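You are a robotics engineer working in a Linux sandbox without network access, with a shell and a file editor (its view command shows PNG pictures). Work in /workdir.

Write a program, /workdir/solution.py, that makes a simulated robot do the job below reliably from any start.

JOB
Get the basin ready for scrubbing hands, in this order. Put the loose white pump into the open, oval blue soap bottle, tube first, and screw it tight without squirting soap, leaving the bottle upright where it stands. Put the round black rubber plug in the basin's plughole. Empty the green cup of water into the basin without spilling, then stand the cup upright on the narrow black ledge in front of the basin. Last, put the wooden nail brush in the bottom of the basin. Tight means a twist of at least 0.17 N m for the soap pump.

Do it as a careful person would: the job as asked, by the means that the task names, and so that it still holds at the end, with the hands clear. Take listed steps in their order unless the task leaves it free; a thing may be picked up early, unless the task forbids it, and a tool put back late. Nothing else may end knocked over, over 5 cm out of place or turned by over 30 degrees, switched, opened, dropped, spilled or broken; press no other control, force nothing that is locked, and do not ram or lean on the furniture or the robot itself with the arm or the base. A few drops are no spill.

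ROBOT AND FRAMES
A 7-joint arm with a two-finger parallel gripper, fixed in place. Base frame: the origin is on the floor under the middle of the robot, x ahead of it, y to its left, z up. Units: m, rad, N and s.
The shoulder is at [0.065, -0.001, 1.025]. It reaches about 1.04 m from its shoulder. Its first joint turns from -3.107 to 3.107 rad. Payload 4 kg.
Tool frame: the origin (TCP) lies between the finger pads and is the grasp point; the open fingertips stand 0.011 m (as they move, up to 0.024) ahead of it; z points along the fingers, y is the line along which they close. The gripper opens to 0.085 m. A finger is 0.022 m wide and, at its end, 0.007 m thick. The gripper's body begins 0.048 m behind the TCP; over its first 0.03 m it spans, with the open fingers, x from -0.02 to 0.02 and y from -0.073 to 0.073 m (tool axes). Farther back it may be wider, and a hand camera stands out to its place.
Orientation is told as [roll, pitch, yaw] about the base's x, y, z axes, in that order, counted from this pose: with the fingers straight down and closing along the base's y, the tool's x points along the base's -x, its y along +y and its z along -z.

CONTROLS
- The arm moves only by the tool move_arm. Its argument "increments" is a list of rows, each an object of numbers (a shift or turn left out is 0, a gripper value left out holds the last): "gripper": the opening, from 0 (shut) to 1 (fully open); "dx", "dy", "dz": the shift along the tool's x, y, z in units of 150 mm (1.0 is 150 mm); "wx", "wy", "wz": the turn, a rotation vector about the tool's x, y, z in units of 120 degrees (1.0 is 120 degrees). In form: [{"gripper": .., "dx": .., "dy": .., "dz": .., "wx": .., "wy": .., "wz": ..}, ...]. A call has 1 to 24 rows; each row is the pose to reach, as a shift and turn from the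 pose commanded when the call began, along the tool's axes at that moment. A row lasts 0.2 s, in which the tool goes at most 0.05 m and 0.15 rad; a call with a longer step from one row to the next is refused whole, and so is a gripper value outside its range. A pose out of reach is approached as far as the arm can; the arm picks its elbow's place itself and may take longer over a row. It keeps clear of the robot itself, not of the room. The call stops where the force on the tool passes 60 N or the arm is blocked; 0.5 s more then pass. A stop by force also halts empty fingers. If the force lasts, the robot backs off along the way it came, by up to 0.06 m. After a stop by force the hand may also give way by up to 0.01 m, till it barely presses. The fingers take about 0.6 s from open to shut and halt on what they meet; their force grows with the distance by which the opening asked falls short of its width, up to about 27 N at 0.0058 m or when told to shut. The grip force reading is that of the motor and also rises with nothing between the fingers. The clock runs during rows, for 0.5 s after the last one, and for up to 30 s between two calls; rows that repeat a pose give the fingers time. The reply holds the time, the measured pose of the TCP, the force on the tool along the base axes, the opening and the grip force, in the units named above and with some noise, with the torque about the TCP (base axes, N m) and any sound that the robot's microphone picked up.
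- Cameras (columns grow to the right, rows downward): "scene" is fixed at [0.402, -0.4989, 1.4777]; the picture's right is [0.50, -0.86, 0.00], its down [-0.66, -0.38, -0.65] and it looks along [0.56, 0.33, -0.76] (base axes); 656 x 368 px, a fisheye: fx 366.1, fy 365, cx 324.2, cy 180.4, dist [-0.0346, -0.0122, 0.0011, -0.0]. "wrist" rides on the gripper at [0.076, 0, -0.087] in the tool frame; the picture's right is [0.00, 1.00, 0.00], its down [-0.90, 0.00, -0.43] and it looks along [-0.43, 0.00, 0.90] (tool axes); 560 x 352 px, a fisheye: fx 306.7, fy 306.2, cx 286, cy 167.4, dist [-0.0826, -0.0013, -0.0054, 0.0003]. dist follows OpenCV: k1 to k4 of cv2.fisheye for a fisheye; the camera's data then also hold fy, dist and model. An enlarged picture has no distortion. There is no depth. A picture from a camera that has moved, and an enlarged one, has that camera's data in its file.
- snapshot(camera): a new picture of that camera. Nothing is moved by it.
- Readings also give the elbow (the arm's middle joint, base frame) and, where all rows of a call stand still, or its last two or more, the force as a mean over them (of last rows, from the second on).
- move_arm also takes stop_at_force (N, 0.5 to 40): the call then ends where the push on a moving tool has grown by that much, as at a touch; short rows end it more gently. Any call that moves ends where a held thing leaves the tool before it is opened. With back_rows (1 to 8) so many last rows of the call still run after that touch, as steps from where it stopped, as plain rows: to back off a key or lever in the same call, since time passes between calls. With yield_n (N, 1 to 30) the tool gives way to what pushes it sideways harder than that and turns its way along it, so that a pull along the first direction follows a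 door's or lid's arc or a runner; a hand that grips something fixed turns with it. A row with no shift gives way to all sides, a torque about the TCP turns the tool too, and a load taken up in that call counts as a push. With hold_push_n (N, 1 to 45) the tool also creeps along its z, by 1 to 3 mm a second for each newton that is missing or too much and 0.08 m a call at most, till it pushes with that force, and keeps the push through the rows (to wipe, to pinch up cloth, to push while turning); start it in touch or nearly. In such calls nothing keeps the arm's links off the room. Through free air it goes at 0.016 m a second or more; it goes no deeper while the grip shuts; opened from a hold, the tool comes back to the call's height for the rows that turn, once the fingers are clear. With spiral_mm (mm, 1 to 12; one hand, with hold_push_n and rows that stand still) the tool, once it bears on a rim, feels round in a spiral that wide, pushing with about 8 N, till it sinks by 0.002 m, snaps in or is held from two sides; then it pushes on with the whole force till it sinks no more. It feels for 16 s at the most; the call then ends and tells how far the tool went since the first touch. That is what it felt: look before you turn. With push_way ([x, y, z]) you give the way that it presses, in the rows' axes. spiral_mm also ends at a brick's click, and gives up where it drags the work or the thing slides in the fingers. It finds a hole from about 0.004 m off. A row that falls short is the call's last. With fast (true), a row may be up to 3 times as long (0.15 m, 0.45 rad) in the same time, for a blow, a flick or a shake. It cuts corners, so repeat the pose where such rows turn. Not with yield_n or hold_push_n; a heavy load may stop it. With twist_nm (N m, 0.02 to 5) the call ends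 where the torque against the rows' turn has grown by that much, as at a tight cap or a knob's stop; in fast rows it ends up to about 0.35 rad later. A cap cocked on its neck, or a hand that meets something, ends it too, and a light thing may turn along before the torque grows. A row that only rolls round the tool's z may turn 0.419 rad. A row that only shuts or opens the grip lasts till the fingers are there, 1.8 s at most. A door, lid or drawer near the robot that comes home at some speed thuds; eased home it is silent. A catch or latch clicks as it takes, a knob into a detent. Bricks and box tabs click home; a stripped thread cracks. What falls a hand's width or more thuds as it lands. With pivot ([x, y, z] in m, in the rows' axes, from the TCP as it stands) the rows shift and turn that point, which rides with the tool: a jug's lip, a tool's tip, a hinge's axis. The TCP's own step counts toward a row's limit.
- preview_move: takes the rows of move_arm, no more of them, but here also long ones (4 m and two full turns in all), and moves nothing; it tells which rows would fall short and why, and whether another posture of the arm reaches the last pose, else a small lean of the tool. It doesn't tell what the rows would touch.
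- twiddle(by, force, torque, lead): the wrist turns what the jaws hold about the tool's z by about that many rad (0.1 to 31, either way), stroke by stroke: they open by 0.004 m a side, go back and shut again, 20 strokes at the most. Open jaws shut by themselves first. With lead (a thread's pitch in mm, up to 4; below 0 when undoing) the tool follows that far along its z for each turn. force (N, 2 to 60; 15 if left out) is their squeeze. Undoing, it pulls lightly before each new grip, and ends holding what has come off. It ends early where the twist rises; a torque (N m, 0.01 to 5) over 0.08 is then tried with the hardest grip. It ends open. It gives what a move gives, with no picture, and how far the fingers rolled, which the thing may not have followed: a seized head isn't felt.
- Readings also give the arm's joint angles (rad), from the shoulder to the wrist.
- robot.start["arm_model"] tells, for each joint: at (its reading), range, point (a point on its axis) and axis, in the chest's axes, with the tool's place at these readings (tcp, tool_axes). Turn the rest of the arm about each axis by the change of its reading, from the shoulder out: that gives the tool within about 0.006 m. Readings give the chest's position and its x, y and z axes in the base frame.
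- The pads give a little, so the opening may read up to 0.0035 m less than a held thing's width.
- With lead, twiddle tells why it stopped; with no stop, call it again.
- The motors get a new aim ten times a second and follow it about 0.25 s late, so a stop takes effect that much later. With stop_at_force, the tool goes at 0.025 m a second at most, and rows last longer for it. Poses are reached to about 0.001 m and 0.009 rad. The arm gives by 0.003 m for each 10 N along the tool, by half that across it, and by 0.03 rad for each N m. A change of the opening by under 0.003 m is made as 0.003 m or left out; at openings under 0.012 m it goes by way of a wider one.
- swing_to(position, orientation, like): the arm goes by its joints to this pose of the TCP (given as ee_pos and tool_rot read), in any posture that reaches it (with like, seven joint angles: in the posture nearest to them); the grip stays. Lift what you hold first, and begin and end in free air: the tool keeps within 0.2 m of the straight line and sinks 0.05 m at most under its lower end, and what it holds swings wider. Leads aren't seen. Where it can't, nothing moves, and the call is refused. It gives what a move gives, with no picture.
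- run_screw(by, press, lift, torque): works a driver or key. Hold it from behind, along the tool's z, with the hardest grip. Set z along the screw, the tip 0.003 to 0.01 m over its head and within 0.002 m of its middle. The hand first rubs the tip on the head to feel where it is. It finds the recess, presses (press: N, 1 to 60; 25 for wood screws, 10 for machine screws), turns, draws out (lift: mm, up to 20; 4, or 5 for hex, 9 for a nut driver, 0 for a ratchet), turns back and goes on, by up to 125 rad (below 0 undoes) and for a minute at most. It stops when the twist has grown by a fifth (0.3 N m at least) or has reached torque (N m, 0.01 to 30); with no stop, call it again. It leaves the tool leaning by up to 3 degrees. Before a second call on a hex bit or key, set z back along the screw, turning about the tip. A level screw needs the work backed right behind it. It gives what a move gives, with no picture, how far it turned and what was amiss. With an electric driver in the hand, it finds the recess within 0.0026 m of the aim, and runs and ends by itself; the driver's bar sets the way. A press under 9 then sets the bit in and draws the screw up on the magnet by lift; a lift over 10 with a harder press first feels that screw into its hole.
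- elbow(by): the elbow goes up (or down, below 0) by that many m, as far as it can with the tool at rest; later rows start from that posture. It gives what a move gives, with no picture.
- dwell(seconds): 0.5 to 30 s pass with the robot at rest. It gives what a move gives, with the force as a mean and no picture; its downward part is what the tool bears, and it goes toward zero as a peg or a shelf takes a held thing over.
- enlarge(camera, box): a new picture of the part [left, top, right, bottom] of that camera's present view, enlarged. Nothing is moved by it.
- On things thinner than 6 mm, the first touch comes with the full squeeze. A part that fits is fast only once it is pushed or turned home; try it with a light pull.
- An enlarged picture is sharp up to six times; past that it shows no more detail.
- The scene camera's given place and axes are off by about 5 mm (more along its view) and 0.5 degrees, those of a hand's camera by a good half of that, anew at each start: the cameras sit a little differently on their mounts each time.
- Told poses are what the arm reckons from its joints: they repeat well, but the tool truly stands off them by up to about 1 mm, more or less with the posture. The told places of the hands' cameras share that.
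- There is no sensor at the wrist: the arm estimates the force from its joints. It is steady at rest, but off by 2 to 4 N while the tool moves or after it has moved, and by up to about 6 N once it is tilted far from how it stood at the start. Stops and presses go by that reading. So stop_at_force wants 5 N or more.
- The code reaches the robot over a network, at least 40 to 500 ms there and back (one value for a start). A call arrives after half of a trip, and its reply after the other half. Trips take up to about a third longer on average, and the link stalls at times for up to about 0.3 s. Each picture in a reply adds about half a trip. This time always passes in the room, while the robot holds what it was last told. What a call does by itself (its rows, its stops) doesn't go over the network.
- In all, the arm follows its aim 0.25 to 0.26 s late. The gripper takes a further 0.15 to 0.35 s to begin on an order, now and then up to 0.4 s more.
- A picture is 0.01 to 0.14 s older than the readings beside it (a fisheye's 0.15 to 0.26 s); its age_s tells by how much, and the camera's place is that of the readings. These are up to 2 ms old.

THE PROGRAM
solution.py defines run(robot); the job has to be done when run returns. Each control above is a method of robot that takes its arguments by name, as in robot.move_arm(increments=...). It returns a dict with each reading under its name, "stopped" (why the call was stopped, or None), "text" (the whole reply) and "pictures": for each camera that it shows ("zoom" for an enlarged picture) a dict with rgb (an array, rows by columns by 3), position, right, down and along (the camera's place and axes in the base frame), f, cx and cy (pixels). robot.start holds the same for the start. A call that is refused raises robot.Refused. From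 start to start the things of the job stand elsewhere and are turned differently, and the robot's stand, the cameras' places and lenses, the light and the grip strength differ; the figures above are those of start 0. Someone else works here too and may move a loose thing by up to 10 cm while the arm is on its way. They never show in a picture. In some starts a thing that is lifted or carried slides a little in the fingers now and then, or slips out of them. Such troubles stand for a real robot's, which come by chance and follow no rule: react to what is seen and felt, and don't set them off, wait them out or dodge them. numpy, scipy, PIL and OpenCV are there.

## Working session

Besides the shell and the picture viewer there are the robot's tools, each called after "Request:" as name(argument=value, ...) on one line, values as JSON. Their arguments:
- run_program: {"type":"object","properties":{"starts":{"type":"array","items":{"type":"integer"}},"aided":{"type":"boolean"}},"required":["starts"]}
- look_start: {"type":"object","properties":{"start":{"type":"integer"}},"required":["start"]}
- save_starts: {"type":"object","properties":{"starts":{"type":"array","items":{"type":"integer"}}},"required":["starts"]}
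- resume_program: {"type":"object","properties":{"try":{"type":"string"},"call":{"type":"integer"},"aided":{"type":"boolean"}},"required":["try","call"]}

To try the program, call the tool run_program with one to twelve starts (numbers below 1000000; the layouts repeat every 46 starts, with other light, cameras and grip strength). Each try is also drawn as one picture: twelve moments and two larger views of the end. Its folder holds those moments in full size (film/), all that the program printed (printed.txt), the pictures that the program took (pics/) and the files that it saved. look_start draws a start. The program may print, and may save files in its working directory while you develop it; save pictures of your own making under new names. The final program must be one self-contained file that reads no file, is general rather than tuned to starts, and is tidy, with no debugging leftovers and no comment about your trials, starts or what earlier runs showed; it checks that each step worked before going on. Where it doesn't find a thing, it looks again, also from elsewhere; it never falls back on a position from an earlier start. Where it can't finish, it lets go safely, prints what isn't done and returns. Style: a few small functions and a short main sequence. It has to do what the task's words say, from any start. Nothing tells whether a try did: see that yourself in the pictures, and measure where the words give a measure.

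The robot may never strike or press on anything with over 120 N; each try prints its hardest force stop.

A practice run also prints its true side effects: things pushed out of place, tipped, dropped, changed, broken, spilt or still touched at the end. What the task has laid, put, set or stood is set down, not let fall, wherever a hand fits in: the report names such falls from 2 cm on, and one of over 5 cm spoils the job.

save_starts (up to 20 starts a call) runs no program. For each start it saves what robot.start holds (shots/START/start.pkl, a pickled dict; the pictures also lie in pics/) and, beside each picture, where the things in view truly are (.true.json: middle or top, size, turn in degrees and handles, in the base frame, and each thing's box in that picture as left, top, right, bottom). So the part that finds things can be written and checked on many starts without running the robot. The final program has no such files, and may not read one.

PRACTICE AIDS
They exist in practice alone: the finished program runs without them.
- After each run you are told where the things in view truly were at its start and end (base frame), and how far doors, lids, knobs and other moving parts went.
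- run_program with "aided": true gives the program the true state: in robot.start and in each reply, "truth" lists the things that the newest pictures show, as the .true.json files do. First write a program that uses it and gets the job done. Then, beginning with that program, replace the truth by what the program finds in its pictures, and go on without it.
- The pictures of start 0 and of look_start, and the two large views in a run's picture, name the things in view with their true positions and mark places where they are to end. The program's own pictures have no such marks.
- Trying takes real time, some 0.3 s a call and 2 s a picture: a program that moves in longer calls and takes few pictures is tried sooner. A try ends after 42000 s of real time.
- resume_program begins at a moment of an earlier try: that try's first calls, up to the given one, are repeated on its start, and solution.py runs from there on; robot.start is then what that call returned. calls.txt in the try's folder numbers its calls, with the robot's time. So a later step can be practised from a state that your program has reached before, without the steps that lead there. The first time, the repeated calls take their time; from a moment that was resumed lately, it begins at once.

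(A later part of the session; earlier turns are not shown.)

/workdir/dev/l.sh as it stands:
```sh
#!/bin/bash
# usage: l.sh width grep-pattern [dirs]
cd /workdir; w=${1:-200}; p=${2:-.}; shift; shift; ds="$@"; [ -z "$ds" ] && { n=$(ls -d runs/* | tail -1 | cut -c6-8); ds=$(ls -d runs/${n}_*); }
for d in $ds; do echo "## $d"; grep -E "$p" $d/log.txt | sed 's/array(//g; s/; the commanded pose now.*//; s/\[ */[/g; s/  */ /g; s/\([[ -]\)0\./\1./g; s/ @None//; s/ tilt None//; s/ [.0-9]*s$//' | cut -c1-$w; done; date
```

```bash
cd /workdir/dev && awk '/===== put_brush/{p=1} p' ../runs/065_start232/log.txt > /tmp/x/log.txt 2>/dev/null || (mkdir -p /tmp/x && awk '/===== put_brush/{p=1} p' ../runs/065_start232/log.txt > /tmp/x/log.txt); ./l.sh 210 '.' /tmp/x | head -24
```

```text
## /tmp/x
===== put_brush [1.9062 2.6475 -1.0028]
m reach<travel<go_over<surve 504.3 [.1697 -.2714 1.0829] q [-1.1 .1 .2 1.7 -.1 1.1 .5] F [. -1. .] w .0848 .1 
m grip<go_over<survey 506.7 [.1698 -.2715 1.0826] q [-1.1 .1 .2 1.7 -.1 1.1 .5] F [. -2. .] w .0 20.1 
 f survey brush .76 [-.1888 -.2057] 54 off 354.5 err [-.6 .7] 2 z .761 tilt 0
m swing<travel<go_over<look_ 510.6 [-.0799 -.228 .9696] q [-.6 .2 .1 2. -.6 .7 1.2] F [-. -2. -.] w .0 20.9 
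m reach<travel<go_over<look_ 512.1 [-.1673 -.2278 .8769] q [-.5 .4 . 2.1 -.7 .3 1.2] F [-1. -1. .] w .0 20.3 
m grip<go_over<look_at<locat 513.8 [-.1671 -.2275 .8776] q [-.5 .4 . 2.1 -.7 .3 1.2] F [-. -2. -.] w .0848 .0 
 f look_at<locate<take<move_b brush .81 [-.1875 -.2069] 52 off 1.8 err [.7 -.5] -0 z .761 tilt 0
m reach<travel<take<move_bru 516.8 [-.08 -.2279 1.0398] q [-.6 .1 .2 1.8 -.4 .9 1. ] F [-. -2. -1.] w .0848 .0 
m swing<travel<take<move_bru 528.8 [-.0797 -.2354 1.0402] q [-.7 .1 .3 1.9 -.7 .9 -2.8] F [. -. -.] w .0848 .0 
m reach<travel<take<move_bru 530.5 [-.1514 -.2355 .8896] q [-.6 .4 . 2.2 -1.3 .4 -2.8] F [-1. -2. -.] w .0848 .2 
m grip<take<move_brush<put_b 532.1 [-.1512 -.2355 .8903] q [-.6 .4 . 2.2 -1.3 .4 -2.8] F [-1. -2. -1.] w .052 .0 
 f still_there<take<move_brus brush .77 [-.1877 -.2055] 52 off 1.4 err [.5 .9] -0 z .761 tilt 0
m take<move_brush<put_brush 535.5 [-.1515 -.2357 .8308] q [-.7 .6 . 2.2 -1.8 .4 -2.2] F [-1. -1. -1.] w .052 .2 
 f still_there<take<move_brus brush .76 [-.1878 -.2041] 52 off 2.8 err [.3 2.3] -0 z .761 tilt 0
m take<move_brush<put_brush 537.8 [-.1645 -.225 .8059] q [-.6 .6 . 2.2 -1.9 .4 -2.1] F [-. -2. -1.] w .052 .0 
 f still_there<take<move_brus brush .72 [-.1878 -.2041] 52 off 2.8 err [.3 2.3] -0 z .761 tilt 0
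m take<move_brush<put_brush 540.1 [-.1776 -.2145 .7808] q [-.6 .7 . 2.2 -2. .5 -2. ] F [-1. -2. -.] w .052 .0 
m grip<take<move_brush<put_b 542.0 [-.1793 -.212 .7888] q [-.6 .7 . 2.2 -2. .5 -2. ] F [-. -3. 12.] w .0284 26.7 
m grip<take<move_brush<put_b 544.6 [-.1803 -.2106 .7945] q [-.6 .7 . 2.2 -2. .5 -2. ] F [-. -2. -1.] w .052 .0 
m take<move_brush<put_brush 546.5 [-.1508 -.2371 .8785] q [-.6 .4 .1 2.2 -1.3 .4 -2.8] F [-. -1. -1.] w .052 .0 
m reach<travel<go_over<look_ 548.5 [-.0793 -.2371 1.0404] q [-.6 .1 .3 1.9 -.7 .9 -2.8] F [-1. -1. .] w .052 .1 
m swing<travel<go_over<look_ 560.4 [-.0802 -.2288 1.0402] q [-.6 .1 .2 1.8 -.4 .9 1. ] F [-2. -2. -1.] w .052 .0 bash: /tmp/x/log.txt: No such file or directory
```

View /workdir/runs/065_start232/film.png

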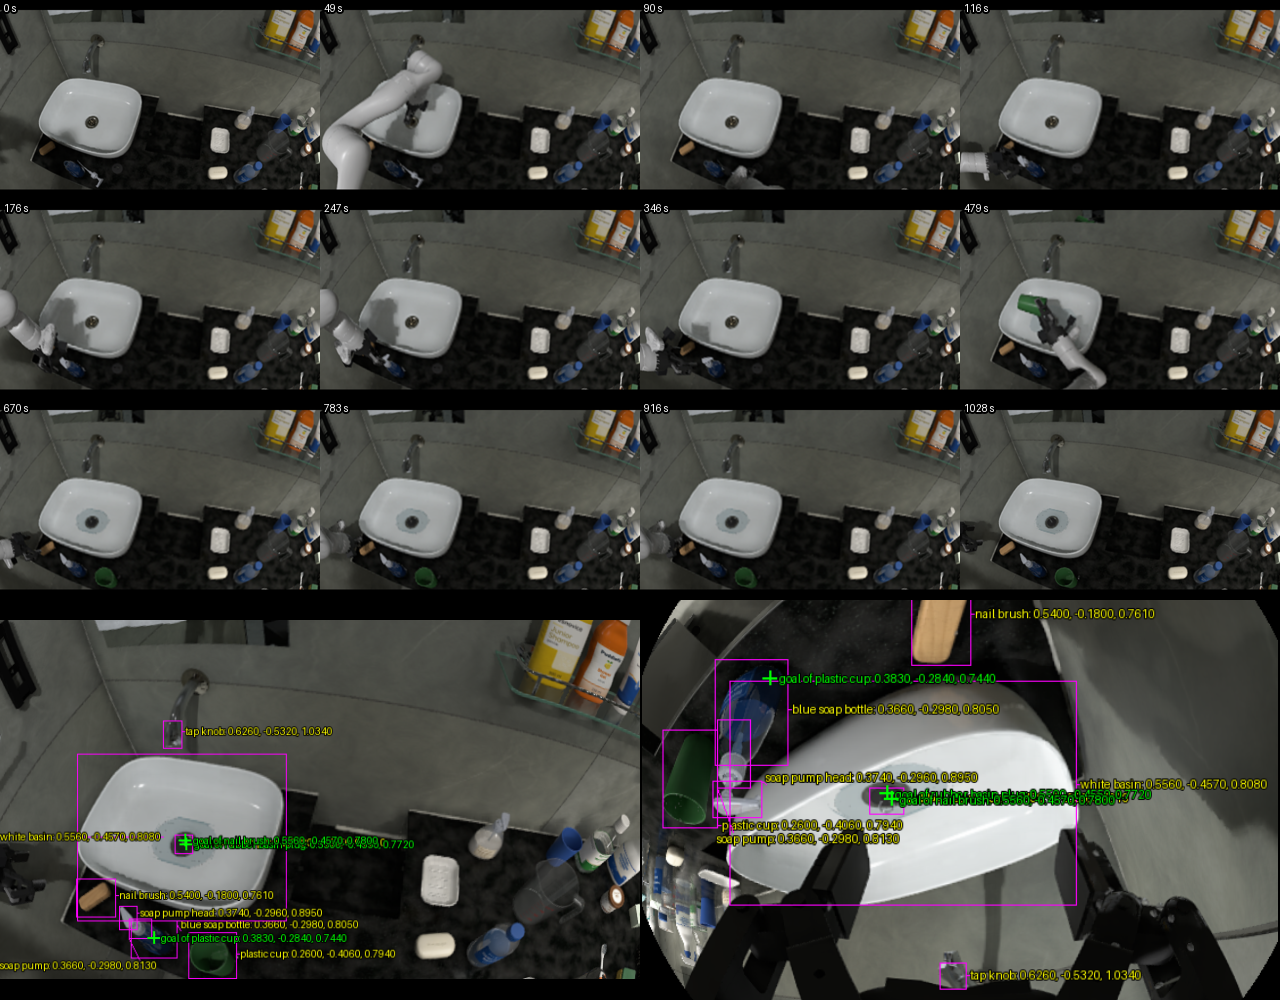

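```bash
cd /workdir/dev; wc -l p1_arm.py p2_plan.py p3_cam.py p4_task.py shim.py; cat p1_arm.py
```

```text
  218 p1_arm.py
  156 p2_plan.py
  300 p3_cam.py
  467 p4_task.py
   89 shim.py
 1230 total
"""Get a basin ready: screw the pump into the soap bottle, plug the basin, empty the cup, put the brush in.

Poses are 4 x 4 matrices in the basin's frame: the origin is on the floor under the basin's middle,
x runs to the right along the basin, y towards the wall with the tap, z up.
"""
from collections import namedtuple
from contextlib import suppress
from itertools import product

import cv2
import numpy as np
from scipy.spatial.transform import Rotation, Slerp

X, Y, Z = np.eye(3)
DEG = np.pi / 180
FINGERS_DOWN = np.diag([-1., 1., -1., 1.])
OPEN = .085


class Trouble(Exception):
    """A step did not come out as it should."""


def require(condition, complaint):
    if not condition:
        raise Trouble(complaint)


# ---------------------------------------------------------------- geometry

def shift(x=0., y=0., z=0.):
    pose = np.eye(4)
    pose[:3, 3] = x, y, z
    return pose


def turn(axis, angle):
    pose = np.eye(4)
    pose[:3, :3] = cv2.Rodrigues(np.asarray(axis, float) * angle)[0]
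    return pose


def frame(x, y, z, origin):
    return np.vstack([np.column_stack([x, y, z, origin]), [0, 0, 0, 1]])


def place(pose):
    return pose[..., :3, 3]


def carry(pose, points):
    """Points given in the frame of a pose, as seen from outside it."""
    return points @ np.swapaxes(pose[..., :3, :3], -1, -2) + place(pose)[..., None, :]


def yaw_of(pose):
    return np.arctan2(pose[1, 0], pose[0, 0])


def gap(a, b):
    return np.linalg.norm(place(a) - place(b), axis=-1)


def angle_between(a, b):
    return Rotation.from_matrix(a[:3, :3].T @ b[:3, :3]).magnitude()


def at_least(pose, x=-np.inf, z=-np.inf):
    return shift(max(0, x - pose[0, 3]), 0, max(0, z - pose[2, 3])) @ pose


def wrap(angle, period=2 * np.pi):
    return (angle + period / 2) % period - period / 2


def headings(step):
    return np.arange(0, 360, step) * DEG


def pointing(heading, tilt, lean=0.):
    """The tool tilted from straight down towards a heading, camera on top, and leant sideways."""
    return turn(Z, heading) @ turn(X, lean) @ turn(Y, np.pi - tilt) @ turn(Z, np.pi)


def resample(poses, step=.04, spin=.13, count=None):
    """Evenly spaced poses along a path, without its first."""
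    poses = np.array(poses)
    turns = Rotation.from_matrix(poses[:, :3, :3])
    effort = np.maximum(gap(poses[1:], poses[:-1]) / step, (turns[1:] * turns[:-1].inv()).magnitude() / spin)
    marks = np.r_[0, np.cumsum(effort + 1e-6)]
    stops = np.linspace(0, marks[-1], (count or int(marks[-1]) + 1) + 1)[1:]
    path = np.tile(np.eye(4), (len(stops), 1, 1))
    path[:, :3, :3] = Slerp(marks, turns)(stops).as_matrix()
    path[:, :3, 3] = np.transpose([np.interp(stops, marks, axis) for axis in place(poses).T])
    return path


# ---------------------------------------------------------------- the arm

class Arm:
    """The robot's controls, readings and kinematics in a frame of one's choice."""

    UPPER_ARM, FOREARM, HAND = .42, .314, .31

    def __init__(self, robot):
        self.robot, self.reply = robot, robot.start
        self.base, self.mount = np.eye(4), np.eye(4)
        self.set_frame(np.eye(4))

    def set_frame(self, origin):
        """Go on in the frame that has this pose in the present one."""
        start, model = self.robot.start, self.robot.start['arm_model']
        self.base, self.missed = np.linalg.inv(origin) @ self.base, []
        chest = self.base @ frame(*start['chest axes'], start['chest position'])
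        self.zero, self.limits = np.array(model['at']), np.array(model['range'])
        self.pivots = carry(chest, np.array(model['point']))
        self.shafts = np.array(model['axis']) @ chest[:3, :3].T
        self.shafts /= np.linalg.norm(self.shafts, axis=1, keepdims=True)
        self.tool = chest @ frame(*model['tool_axes'], model['tcp'])
        self.read(self.reply)

    def read(self, reply):
        self.reply, self.joints, self.width = reply, np.array(reply['joint angles']), reply['gripper_width']
        roll, pitch, yaw = reply['tool_rot']
        self.pose = self.base @ shift(*reply['ee_pos']) @ turn(Z, yaw) @ turn(Y, pitch) @ turn(X, roll) @ FINGERS_DOWN
        self.force = self.base[:3, :3] @ reply['wrist_force']
        return reply['stopped']

    def forward(self, joints):
        """Tool poses, joint places and joint axes for rows of joint angles."""
        link = np.tile(np.eye(4), (len(joints), 1, 1))
        pivots, shafts = np.zeros((2, len(joints), 7, 3))
        for i in range(7):
            pivots[:, i], shafts[:, i] = link[:, :3] @ np.r_[self.pivots[i], 1], link[:, :3, :3] @ self.shafts[i]
            bend = Rotation.from_rotvec(np.outer(joints[:, i] - self.zero[i], self.shafts[i])).as_matrix()
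            link[:, :3, :3] = link[:, :3, :3] @ bend
            link[:, :3, 3] = pivots[:, i] - link[:, :3, :3] @ self.pivots[i]
        return link @ self.tool, pivots, shafts

    def postures(self, poses):
        """Joint angles with the elbow up, and how much reach there is to spare, for rows of tool poses."""
        wrist = (place(poses) - self.HAND * poses[:, :3, 2] - self.pivots[1]) @ self.base[:3, :3]
        upper, fore, far = self.UPPER_ARM, self.FOREARM, np.linalg.norm(wrist, axis=1)
        span = np.clip(far, .15, upper + fore - .001)
        joints = np.zeros((len(poses), 7))
        joints[:, 0] = np.arctan2(wrist[:, 1], wrist[:, 0])
        joints[:, 3] = np.arccos((span ** 2 - upper ** 2 - fore ** 2) / (2 * upper * fore))
        joints[:, 1] = np.arccos(wrist[:, 2] / far) - np.arcsin(fore * np.sin(joints[:, 3]) / span)
        rest = np.swapaxes(self.forward(joints)[0], 1, 2)[:, :3, :3] @ poses[:, :3, :3]
        joints[:, 4] = np.arctan2(rest[:, 1, 2], -rest[:, 0, 2])
        joints[:, 5] = np.arccos(np.clip(rest[:, 2, 2], -1, 1))
        joints[:, 6] = np.arctan2(rest[:, 2, 1], rest[:, 2, 0])
        return joints, upper + fore - far

    def follow(self, paths, joints):
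        """The joint angles along paths that begin near some: the arm makes each step by the least turn of its joints."""
        track = []
        for poses in np.swapaxes(paths, 0, 1):
            for share in (.4, .7, 1):
                tool, pivots, shafts = self.forward(joints)
                askew = Rotation.from_matrix(poses[:, :3, :3] @ np.swapaxes(tool[:, :3, :3], 1, 2)).as_rotvec()
                miss = share * np.c_[place(poses) - place(tool), askew][..., None]
                effect = np.concatenate([np.cross(shafts, place(tool)[:, None] - pivots), shafts], axis=2)
                step = effect @ np.linalg.solve(np.swapaxes(effect, 1, 2) @ effect + 1e-4 * np.eye(6), miss)
                joints = joints + step[..., 0]
            track.append(joints)
        return np.stack(track, axis=1)

    def send(self, poses, **options):
        """One call with a row for each pose; tells why it stopped, if it did."""
        rows = []
        for step in np.linalg.inv(self.pose) @ poses:
            values = np.r_[place(step) / .15, Rotation.from_matrix(step[:3, :3]).as_rotvec() / (120 * DEG)]
            rows.append(dict(zip(('dx', 'dy', 'dz', 'wx', 'wy', 'wz'), values.tolist())))
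        return self.read(self.robot.move_arm(increments=rows, **options))

    def move(self, *poses, step=.04, spin=.13, **options):
        """Go through poses, till something stops the arm."""
        path = resample([self.pose, *poses], step, spin)
        for part in np.array_split(path, -(-len(path) // 22)):
            stopped = self.send(part, **options)
            if stopped:
                return stopped
        return None

    def reach(self, pose, within=.001, **pace):
        """Go to a pose in free air and correct what it was missed by."""
        for _ in range(4):
            stopped = self.move(pose, **pace)
            if stopped or gap(self.pose, pose) < within:
                break
        require(not stopped, 'the arm was stopped on its way')
        if gap(self.pose, pose) > .005:
            self.missed.append(pose)
            raise Trouble('the arm cannot get to its place')

    def swing(self, pose, joints, halvings=3):
        """Go to a pose by the joints; a swing that is refused is split, and a short one made in a straight line."""
        goal = np.linalg.inv(self.base) @ pose
        angles = Rotation.from_matrix((goal @ FINGERS_DOWN)[:3, :3]).as_euler('xyz').tolist()
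        try:
            reply = self.robot.swing_to(position=place(goal).tolist(), orientation=angles, like=joints.tolist())
            require(not self.read(reply), 'the arm was stopped on its way')
        except self.robot.Refused:
            if halvings:
                halfway = (self.joints + joints) / 2
                self.swing(self.forward(halfway[None])[0][0], halfway, halvings - 1)
                self.swing(pose, joints, halvings - 1)
            else:
                self.reach(pose, within=.005)

    def press(self, force, rows=6, **options):
        """Stand still and push straight down; a force of 1 N takes an earlier push off again."""
        return self.send([self.pose] * rows, hold_push_n=force, push_way=(-self.pose[2, :3]).tolist(), **options)

    def grip(self, width):
        self.read(self.robot.move_arm(increments=[{'gripper': float(min(1, width / OPEN))}]))
        return self.width
```

```bash
cd /workdir/dev; cat p2_plan.py
```

```text
# ---------------------------------------------------------------- keeping clear

TOP, RIM, BASIN_FLOOR = .744, .873, .776
BASIN_HALF = np.array([.237, .175])
FURNITURE = [  # opposite corners of boxes
    ((-.9, -2, 0), (-.275, 1, 3)),  # wall on the left
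    ((-1, .225, 0), (.56, .9, 3)),  # wall behind the basin
    ((-.025, .075, .99), (.03, .23, 1.12)),  # tap
    ((-.28, .14, 1.22), (.56, .23, 2)),  # towel
    ((-.28, -.33, 1.16), (-.2, -.05, 1.37)),  # towel ring
    ((.585, -.27, 0), (1.5, .3, .91)),  # things at the back of the counter
    ((.66, -.56, 0), (1.5, .3, 1))]  # things farther along the counter
ROBOT = [  # upright cylinders in the base frame: middle, radius, half height
    ((.065, 0, .525), .07, .56),  # the arm's pedestal
    ((-.055, .155, .75), .025, .75),  # mast
    ((-.02, .15, 1.52), .05, .05)]  # head
BULK = {  # half length, half width, corner radius, height
    'bottle': (.041, .029, .028, .1), 'pump': (.076, .015, .01, .03), 'plug': (.024, .024, .024, .038),
    'cup': (.037, .037, .037, .1), 'brush': (.048, .018, .008, .034), 'neck': (.013, .013, .013, .122),
    'spout': (.036, .016, .012, .16)}


def box_distance(points, half, radius=0.):
    """Signed distance to a centred box whose upright edges are rounded."""
    beyond = np.abs(points) - half
    x, y, up = beyond[..., 0] + radius, beyond[..., 1] + radius, beyond[..., 2]
    side = np.hypot(np.maximum(x, 0), np.maximum(y, 0)) + np.minimum(np.maximum(x, y), 0) - radius
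    return np.hypot(np.maximum(side, 0), np.maximum(up, 0)) + np.minimum(np.maximum(side, up), 0)


def basin_distance(points):
    """Roughly the signed distance to the basin's shell."""
    flat, z = np.abs(points[..., :2]) / BASIN_HALF + 1e-9, points[..., 2]
    size = (flat ** 4).sum(-1) ** .25
    outside = (size - 1) / np.linalg.norm((flat / size[..., None]) ** 3 / BASIN_HALF, axis=-1)
    outer = outside + np.interp(z, [TOP, .775, .81, RIM], [.04, .02, .008, 0])
    inner = -outside - np.interp(z, [BASIN_FLOOR, .79, .82, RIM], [.09, .05, .025, .012])
    return np.hypot(np.maximum(np.maximum(outer, inner), 0), np.maximum(z - RIM, 0)) + np.minimum(
        np.maximum(np.maximum(outer, inner), z - RIM), 0)


def fingertip(width):
    """How far the fingertips stand ahead of the TCP."""
    return .024 - .013 * (width / OPEN) ** 2.5


def hand_balls(width):
    """The hand as balls: x, y, z in the tool's frame, and radius."""
    pad, tip = width / 2, fingertip(width)
    finger = [(.008, pad + .0035, tip - .003, .004), (.008, pad + .0035, tip - .022, .004),
              (.006, pad + .014, tip - .05, .013), (.006, pad * .6 + .032, -.055, .014),
              (.006, pad * .2 + .05, -.078, .014)]
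    body = [(0, .02, -.068, .021), (.08, .008, -.102, .023), (.055, .025, -.154, .024)]
    return np.array([(x * a, y * b, z, r) for x, y, z, r in finger for a in (-1, 1) for b in (-1, 1)]
                    + [(x, y * b, z, r) for x, y, z, r in body for b in (-1, 1)] + [(-.04, 0, -.103, .022)]
                    + [(0, 0, z, .044) for z in (-.11, -.15, -.19, -.23, -.27, -.31)])


def load_balls(name, hold):
    """A held thing as balls in the tool's frame."""
    length, width, _, height = BULK[name]
    radius = min(width, height / 2)
    centres = np.array([(x, 0, z) for x in np.linspace(radius - length, length - radius, 7)
                        for z in (radius, height - radius)])
    return np.c_[carry(hold, centres), np.full(len(centres), radius)]


class Cell:
    """The arm, where things are known to be, and what is in the hand."""

    def __init__(self, robot):
        self.arm = Arm(robot)
        self.things, self.bottle_yaws = {}, []
        self.load, self.source = np.zeros((0, 4)), None

    def clearance(self, points, ignore=()):
        distances = [basin_distance(points)]
        for low, high in np.array(FURNITURE):
            distances.append(box_distance(points - (low + high) / 2, (high - low) / 2))
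        for middle, radius, height in [] if 'robot' in ignore else ROBOT:
            distances.append(box_distance(points - place(self.arm.base @ shift(*middle)), (radius, radius, height), radius))
        for name, pose in self.things.items():
            if name in BULK and name not in ignore:
                length, width, radius, height = BULK[name]
                local = (points - place(pose)) @ pose[:3, :3] - Z * height / 2
                distances.append(box_distance(local, (length, width, height / 2), radius))
        return np.min(distances, axis=0)

    def room(self, poses, joints, width=None, load=None, ignore=()):
        """How far hand, load and forearm are from everything else, for rows of poses."""
        arm = self.arm
        balls = np.vstack([hand_balls(arm.width if width is None else width), self.load if load is None else load])
        hand, radii, body = carry(poses, balls[:, :3]), balls[:, 3], balls[:, 2] < -.05
        pivots = arm.forward(joints)[1]
        return np.min([(self.clearance(hand, ignore) - radii).min(1),
                       (hand[..., 2] - radii - TOP)[:, body].min(1),
                       self.clearance(np.linspace(pivots[:, 3], pivots[:, 5], 5), ignore).min(0) - .06], axis=0)

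    def rate(self, paths, from_here=False, **how):
        """A mark for each path: 1 with room to spare everywhere, below 0 where it collides or can't be reached."""
        arm, paths = self.arm, np.array(paths)
        poses = paths.reshape(-1, 4, 4)
        upright, spare = arm.postures(poses)
        starts = np.tile(arm.joints, (len(paths), 1)) if from_here else upright[::paths.shape[1]]
        joints = arm.follow(paths, starts).reshape(-1, 7)
        room = self.room(poses, joints, **how)
        slack = np.minimum(joints - arm.limits[:, 0], arm.limits[:, 1] - joints).min(1)
        unlike = [gap(poses, pose) * 5 + np.linalg.norm(poses - pose, axis=(1, 2)) / 2 for pose in arm.missed]
        marks = np.min([room / .025, slack / .35, (joints[:, 5] - .05) / .5, spare / .03, *unlike], axis=0)
        return marks.reshape(len(paths), -1).min(1).clip(max=1)

    def choose(self, paths, costs=0, **how):
        """The best of some paths, with an eye to their costs."""
        marks = self.rate(paths, **how)
        best = np.argmax(np.where(marks > .3, 9 + marks - costs, marks))
        require(marks[best] > .05, 'there is no clear way')
        return paths[best]

    def effort(self, poses):
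        """How far the joints have to turn to get to each pose."""
        return np.abs(self.arm.postures(np.array(poses))[0] - self.arm.joints).max(1)

    def detour(self, goal, posture):
        """The best places to begin and end a swing to a goal: high enough up and far enough from the wall."""
        arm, routes = self.arm, []
        ends, starts = (arm.pose, goal), np.array([arm.joints, posture])
        rolls = np.maximum(np.abs(starts[:, 6:]), arm.limits[6, 1] - .2)
        for left, height in product((-1, -.08, .02), (0, .97, 1.04, 1.11)):
            paths = np.array([resample([end, at_least(end, left, height)], count=4) for end in ends])
            legs = arm.follow(paths, starts)
            legs[..., 6] = np.clip(legs[..., 6], -rolls, rolls)
            joints = np.vstack([legs[0], np.linspace(*legs[:, -1], 24), legs[1]])
            room = self.room(arm.forward(joints)[0], joints)
            risk = (np.minimum(room - .04, 0) ** 2).sum() * 100 + gap(paths[:, 0], paths[:, -1]).sum() / 8
            within = (np.abs(joints) < arm.limits[:, 1]).all() and arm.postures(paths[:, -1])[1].min() > 0
            risk += 10 * np.maximum(.3 - legs[..., 5], 0).max()  # a straight wrist makes the elbow swing out
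            routes.append((risk + 9 * (not within), joints[6:26], legs[:, -1]))
        _, swing, stops = min(routes, key=lambda route: route[0])
        if self.room(arm.forward(swing)[0], swing, ignore=['robot']).min() <= 0:  # the robot keeps clear of itself
            arm.missed.append(goal)
            raise Trouble('there is no clear way')
        return (*arm.forward(stops)[0], stops[1])

    def travel(self, goal):
        """Go to a pose: straight if that is clear and leaves the elbow up, else by way of the joints."""
        arm, straight = self.arm, resample([self.arm.pose, goal], count=16)[None]
        posture = arm.postures(goal[None])[0][0]
        if np.abs(arm.follow(straight, arm.joints[None])[0, -1] - posture).max() > .3 or self.rate(straight, True) < .6:
            begin, end, joints = self.detour(goal, posture)
            if gap(begin, arm.pose) > .005:
                arm.reach(begin, within=.005)
            arm.swing(end, joints)
        if gap(arm.pose, goal) > .005 or angle_between(arm.pose, goal) > .03:
            arm.reach(goal, within=.005)
```

```bash
cd /workdir/dev; cat p3_cam.py
```

```text
# ---------------------------------------------------------------- seeing

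def oval(length, width, power=2.):
    round_ = np.exp(1j * np.linspace(0, 2 * np.pi, 96, endpoint=False))
    points = np.c_[round_.real, round_.imag]
    return np.sign(points) * np.abs(points) ** (2 / power) * [length, width]


def turned(*profile):
    """The outline of a thing that is round about x, from pairs of x and radius in mm."""
    side = np.array(profile) / 1000
    return np.vstack([side, side[::-1] * [1, -1]])


def rings(*radii):
    return [oval(radius, radius) for radius in radii]


Part = namedtuple('Part', 'outlines height tint')  # flat outlines, their height over the thing's foot, their colour
WHITE, DARK, ANY = (1.3, 1.3, 1.3, 0), (-1, -1, -1, 300), (0, 0, 0, 0)
BLUE, GREEN, WOOD = (-5, 0, 5, 0), (-7, 10, -3, -50), (8, 0, -8, 0)
COUNTER = np.array([(-.275, -.305), (.265, -.305), (.265, -.557), (.7, -.557), (.7, -.1), (.25, -.1), (.17, -.145),
                    (-.275, -.14)])
BASIN = Part([oval(.236, .174, 4)], RIM - TOP, WHITE)
SHAPES = {  # the turn in degrees after which a thing looks the same, and its parts
    'washstand': (360, BASIN, Part([COUNTER], 0, DARK)),
    'basin': (180, BASIN),
    'plughole': (0, Part(rings(.0357, .0205), .003, ANY)),
    'bottle': (180, Part([oval(.042, .03)], .037, BLUE), Part([oval(.042, .028)], .037, BLUE)),
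    'neck': (0, Part(rings(.0115, .0099), .122, ANY)),
    'pump': (360, Part([turned((-77, 10), (-69, 10), (-69, 6.3), (-59.5, 6.3), (-59.5, 3.8), (-50, 3.8), (-50, 7.5),
                               (-44, 7.5), (-44, 14.2), (-26, 14.2), (-26, 5.7), (-7, 5.7), (-1, 3), (7, 2.8),
                               (7, 2.1), (50, 2.1))], .0145, WHITE)),
    'spout': (360, Part([turned((-9.5, 7), (-8.5, 9.3), (-6.5, 10.3), (7, 10.7), (36.3, 3.7))], .158, WHITE)),
    'tube': (180, Part([turned((-10, 2.1), (10, 2.1))], 0, WHITE)),
    'plug': (0, Part(rings(.0232), .012, ANY)),
    'ring': (180, Part([oval(.0095, .0015, 4)], .034, WHITE)),
    'cup': (0, Part(rings(.037), .1, GREEN)),
    'brush': (180, Part([oval(.047, .018, 7)], .03, WOOD))}


def extent(part):
    return np.linalg.norm(np.vstack(part.outlines), axis=1).max()


def lattice(plane, reach, step):
    """Points on a pose's x-y plane, so many steps to either side along x and y."""
    x, y = np.meshgrid(*(np.arange(-count, count + 1) * step for count in reach))
    return carry(plane, np.stack([x, y, 0 * x], -1))


def blur(image, sigma):
    return cv2.GaussianBlur(image, (0, 0), sigma)


def edges(image):
    """The direction of edges as the cosine and sine of twice its angle; near 1 in size on a clear edge."""
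    down, right = np.gradient(blur(np.atleast_3d(image), .8).reshape(*image.shape[:2], -1), axis=(0, 1))
    field = ((right + 1j * down) ** 2).mean(-1)
    field /= np.sqrt(np.abs(field) * blur(np.abs(field), 2)) + .5
    return [field.real, field.imag]


def stencil(part, yaw, step):
    """A part's edges, and its inside less its surroundings, as filters for a picture with that step."""
    half = int(extent(part) / step) + 6
    body = np.zeros((8 * half + 4,) * 2, np.uint8)
    corners = [(outline @ turn(Z, yaw)[:2, :2].T / step + half) * 4 + 1.5 for outline in part.outlines]
    cv2.fillPoly(body, [np.round(points * 16).astype(np.int32) for points in corners], 255, shift=4)
    body = cv2.resize(body, None, fx=.25, fy=.25, interpolation=cv2.INTER_AREA).astype(np.float32) / 255
    down, right = np.gradient(body)
    border = (right + 1j * down) ** 2
    border /= np.abs(border).sum()
    around = cv2.dilate(body, np.ones((9, 9))) - body
    return border.real, border.imag, body / body.sum() - around / around.sum()


def project(lens, pose, points):
    """Where a camera at a pose sees points."""
    seen = (points - place(pose)) @ pose[:3, :3]
    off = np.linalg.norm(seen[..., :2], axis=-1, keepdims=True) + 1e-12
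    angle = np.minimum(np.arctan2(off, seen[..., 2:]), 1.3)
    fisheye = lens.get('model') == 'fisheye'
    radius = angle * np.polyval([*lens['dist'][::-1], 1], angle ** 2) if fisheye else np.tan(angle)
    return seen[..., :2] / off * radius * [lens['f'], lens.get('fy', lens['f'])] + [lens['cx'], lens['cy']]


class Picture:
    """A picture of the wrist camera, and where it was taken from."""

    def __init__(self, arm, data):
        self.data, self.rgb = data, data['rgb'].astype(np.float32)
        self.pose = arm.base @ frame(data['right'], data['down'], data['along'], data['position']) @ arm.mount
        self.free = np.ones(self.rgb.shape[:2], np.float32)
        balls = hand_balls(arm.width)[:20]
        for share in np.linspace(0, 1, 8):
            for ball in balls[:-4] * share + balls[4:] * (1 - share):
                centre = carry(arm.pose, ball[None, :3])[0]
                radius = data['f'] * (ball[3] + .002) / np.linalg.norm(centre - place(self.pose))
                cv2.circle(self.free, project(data, self.pose, centre).astype(int).tolist(), int(radius), 0, -1)

    def lay_out(self, plane, reach, step):
        """The picture as it lies on a pose's x-y plane: its colours, and what of it is in view."""
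        pixels = project(self.data, self.pose, lattice(plane, reach, step)).astype(np.float32)
        coarser = step * self.data['f'] / gap(plane, self.pose)
        rgb = cv2.remap(blur(self.rgb, coarser / 2.5), pixels, None, cv2.INTER_LINEAR, borderMode=cv2.BORDER_REPLICATE)
        return rgb, cv2.remap(self.free, pixels, None, cv2.INTER_NEAREST)


def tint(rgb, colour):
    return np.clip((rgb @ np.float32(colour[:3]) + colour[3]) / (rgb.sum(-1) + 150), 0, 1)


def match(picture, part, guess, reach, yaws, step):
    """How well a part fits (1 at best), for each yaw and each place within reach of a guess."""
    margin = int(extent(part) / step) + 7
    rgb, free = picture.lay_out(guess @ shift(z=part.height), reach + margin, step)
    layers = [layer * free for layer in (*edges(rgb), tint(rgb, part.tint))]
    marks = [sum(cv2.filter2D(layer, -1, kernel) for layer, kernel in zip(layers, stencil(part, yaw, step)))
             for yaw in yaws]
    return np.array(marks)[:, margin:-margin, margin:-margin] / (1 + any(part.tint))


def find(picture, name, guess, reach, sweep=180, finest=.0004, allowed=None):
    """Search for a thing round a guess, from coarse to fine; gives how well it fits and its pose."""
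    symmetry, *parts = SHAPES[name]
    step, spin = extent(parts[0]) / 24, 6 * DEG
    reach, turns = np.ceil(np.broadcast_to(reach, 2) / step), min(sweep, symmetry // 2) // 6
    while True:
        yaws = np.arange(-turns, turns + 1) * spin
        marks = np.mean([match(picture, part, guess, reach, yaws, step) for part in parts], axis=0)
        points = lattice(guess, reach, step)
        if allowed:
            marks -= ~allowed(points[..., 0], points[..., 1], yaw_of(guess) + yaws[:, None, None])
        best = np.unravel_index(marks.argmax(), marks.shape)
        guess = shift(*points[best[1:]] - place(guess)) @ guess @ turn(Z, yaws[best[0]])
        if step < 1.4 * max(finest, gap(guess @ shift(z=parts[0].height), picture.pose) / picture.data['f']):
            return marks[best], guess
        step, spin, reach, turns = step / 2, spin / 2, np.minimum(2 * reach, 4), min(turns, 3)


# ---------------------------------------------------------------- looking

CAMERA = shift(.076, 0, -.087) @ turn(Z, 90 * DEG) @ turn(X, -25.5 * DEG)
ON_COUNTER = shift(z=TOP)
SURVEYS = [(.17, -.3, 90), (.4, -.33, 150), (-.14, -.24, 100), (.3, -.25, 30)]  # x, y, heading
SURE = {'bottle': .33, 'pump': .45, 'plug': .37, 'cup': .35, 'brush': .36,  # the least fit that counts as seen
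        'plughole': .3, 'neck': .6, 'spout': .45, 'ring': .42}
SURE_FROM_AFAR = {**SURE, 'plug': .88, 'brush': .45}


def snap(arm):
    return Picture(arm, arm.robot.snapshot(camera='wrist')['pictures']['wrist'])


def zoom(arm, point, radius):
    """An enlarged picture of what lies within a radius of a point."""
    lens, camera = arm.robot.start['pictures']['wrist'], arm.pose @ CAMERA
    size = np.array(lens['rgb'].shape[1::-1])
    middle = np.clip(project(lens, camera, point), 20, size - 20)
    half = lens['f'] * np.arctan2(radius, np.linalg.norm(point - place(camera)))
    box = np.r_[np.maximum(middle - half, 0), np.minimum(middle + half, size)]
    return Picture(arm, arm.robot.enlarge(camera='wrist', box=box.astype(int).tolist())['pictures']['zoom'])


def go_over(cell, point, distance, heading=None, radius=0., tilt=0, opening=OPEN):
    """Bring the camera over a point, as straight as the room allows and with the basin out of the way."""
    options = np.array(list(product((0, .06), headings(15), np.array([0, -15, 15, -30, 30]) * DEG)))
    cameras = np.array([shift(*point) @ pointing(way, tilt * DEG + slant) @ shift(z=-distance - more) @ turn(Z, np.pi / 2)
                        for more, way, slant in options])
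    views, shares = cameras @ np.linalg.inv(CAMERA), np.linspace(.1, 1, 12)[:, None]
    sights = point + shares[..., None] * (place(cameras) - point)
    hidden = (basin_distance(sights) < radius * (1 - shares)).any(0)
    turning = cell.effort(views) / 5 if heading is None else np.abs(wrap(options[:, 1] - heading)) / 2
    costs = turning + 2 * hidden + np.abs(options) @ [8, 0, 3]
    cell.travel(cell.choose(views[:, None], costs, width=OPEN, load=hand_balls(0))[0])  # fingers open or shut
    cell.arm.grip(opening)


def look_at(cell, name, guess, heading=None):
    """Look for a thing from above a guess; gives its pose, or None, and the picture."""
    size = extent(SHAPES[name][1])
    point = place(guess) + Z * BULK.get(name, [0])[-1]
    go_over(cell, point, .21, heading, size)
    picture = zoom(cell.arm, point, size + .03)
    mark, pose = find(picture, name, shift(*place(guess)), .03, finest=.0002)
    return (pose if mark > SURE[name] else None), picture


def on_counter(x, y, _):
    return (x > -.27) & (x < .57) & (y > np.where(x > .25, -.56, -.32)) & (y < np.where(x > .2, -.06, -.13))


def in_basin(x, y, _):
    return (np.abs(x) < .17) & (np.abs(y) < .12)


def survey(cell, names, first=0):
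    """Note roughly where things are, looking from one place after another and at last into the basin."""
    for x, y, heading in [*np.roll(SURVEYS, -first, axis=0), (0, -.04, 90)]:
        go_over(cell, np.array([x, y, TOP]), .45, heading * DEG, tilt=-10, opening=0)
        picture = snap(cell.arm)
        middle, allowed = (shift(.15, -.31, TOP), on_counter) if y < -.2 else (shift(z=BASIN_FLOOR), in_basin)
        fits = {name: find(picture, name, middle, (.42, .25), finest=.002, allowed=allowed) for name in names}
        seen = {name: pose for name, (mark, pose) in fits.items() if mark > SURE_FROM_AFAR[name]}
        cell.things.update(seen)
        names = [name for name in names if name not in seen]
        if not names:
            break


def toppled(picture, brush):
    """The brush's pose, bristles towards -y, if it lies on its side and so shows less of its wood; else None."""
    rgb, _ = picture.lay_out(brush @ shift(z=.032), (60, 90), .0005)
    wood, grain = tint(rgb, WOOD).mean(1), np.abs(np.diff(rgb.sum(-1))).mean(1)
    first, last = np.flatnonzero(wood >= (wood.max() + wood.min()) / 2)[[0, -1]]
    flipped = grain[last:last + 20].sum() > grain[first - 20:first].sum()
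    middle = brush @ shift(y=((first + last) / 2 - 90) * .0005)
    return middle @ turn(Z, np.pi * flipped) @ shift(y=-.007) if last - first < 61 else None


def orient(picture, name, pose):
    """Turn a thing's pose by a telling detail: the plug's ring, the bristles of a toppled brush."""
    if name == 'plug':
        return find(picture, 'ring', pose, 0)[1]
    on_side = toppled(picture, pose) if name == 'brush' else None
    return pose if on_side is None else on_side


def locate(cell, name, detail=None):
    """Note exactly where a thing is, by itself or by a detail, searching if need be; gives the picture of it."""
    for first in range(3):
        for _ in range(2 if name in cell.things else 0):
            guess = cell.things[name]
            pose, picture = look_at(cell, detail or name, guess)
            if pose is None:
                break
            cell.things[name] = orient(picture, name, pose)
            if gap(pose, guess) < .012:
                return picture
        survey(cell, [name], first)
    raise Trouble(f'the {detail or name} is nowhere to be seen')


def before_robot(x, y, yaw):
    """Whether a basin at that place in the base frame would have the robot in front of it."""
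    return np.hypot(x + .65 * np.sin(yaw), y - .65 * np.cos(yaw)) < .35


def raise_elbow(cell):
    """Bring an arm that leans sideways upright, with the hand about where it is but away from the wall."""
    arm = cell.arm
    if abs(arm.joints[2]) > .5:
        arm.read(arm.robot.elbow(by=.15))
        poses = np.array([at_least(arm.pose, x) @ turn(Z, roll) for x in (-.05, .1) for roll in headings(20)])
        cell.travel(cell.choose(poses[:, None], costs=np.abs(arm.postures(poses)[0][:, 6] - arm.joints[6]) / 5)[0])


def find_washstand(cell):
    """Set the frame roughly, and find the plughole."""
    arm = cell.arm
    for camera in ('wrist', 'scene', 'wrist', 'wrist'):
        arm.set_frame(arm.base)
        picture = Picture(arm, arm.robot.snapshot(camera=camera)['pictures'][camera])
        mark, pose = find(picture, 'washstand', ON_COUNTER, 1, finest=.004, allowed=before_robot)
        if mark > .15:
            arm.set_frame(shift(z=-TOP) @ pose)
            raise_elbow(cell)
            hole, _ = look_at(cell, 'plughole', shift(z=BASIN_FLOOR - .004))
            if hole is not None:
                return hole
        elif camera == 'scene':
            arm.move(shift(*(place(arm.pose) - arm.pivots[1]) * [-.2, -.2, 0]) @ arm.pose @ turn(Z, 60 * DEG), stop_at_force=12)
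    raise Trouble('the basin is nowhere to be seen')


def calibrate(cell, hole):
    """Correct the camera's place by the plughole's size and by how it seems to move as the hand goes round it."""
    terms, seen = [], []
    for heading in (0, 90, 180):
        pose, picture = look_at(cell, 'plughole', hole, heading * DEG)
        require(pose is not None, 'the plughole is not seen clearly')
        fits = [find(picture, 'plughole', shift(z=rise) @ pose, .003, finest=.0002) for rise in np.linspace(-.011, .011, 23)]
        seen.extend(place(max(fits, key=lambda fit: fit[0])[1]) - place(hole))
        terms.extend(np.c_[X, Y, -picture.pose[:3, :3]])
    x, y, *error = np.linalg.lstsq(terms, seen, rcond=None)[0]
    cell.arm.mount = cell.arm.mount @ shift(*error)
    return shift(x, y) @ hole


def get_bearings(cell):
    hole = calibrate(cell, find_washstand(cell))
    go_over(cell, np.array([0, -.05, RIM]), .36, 90 * DEG, tilt=10)
    mark, basin = find(snap(cell.arm), 'basin', ON_COUNTER, .06, sweep=12, finest=.001)
    require(mark > .35, 'the basin is not seen clearly')
    origin = shift(z=-TOP) @ basin
    cell.arm.set_frame(origin)
    cell.things['plughole'] = np.linalg.inv(origin) @ hole
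```

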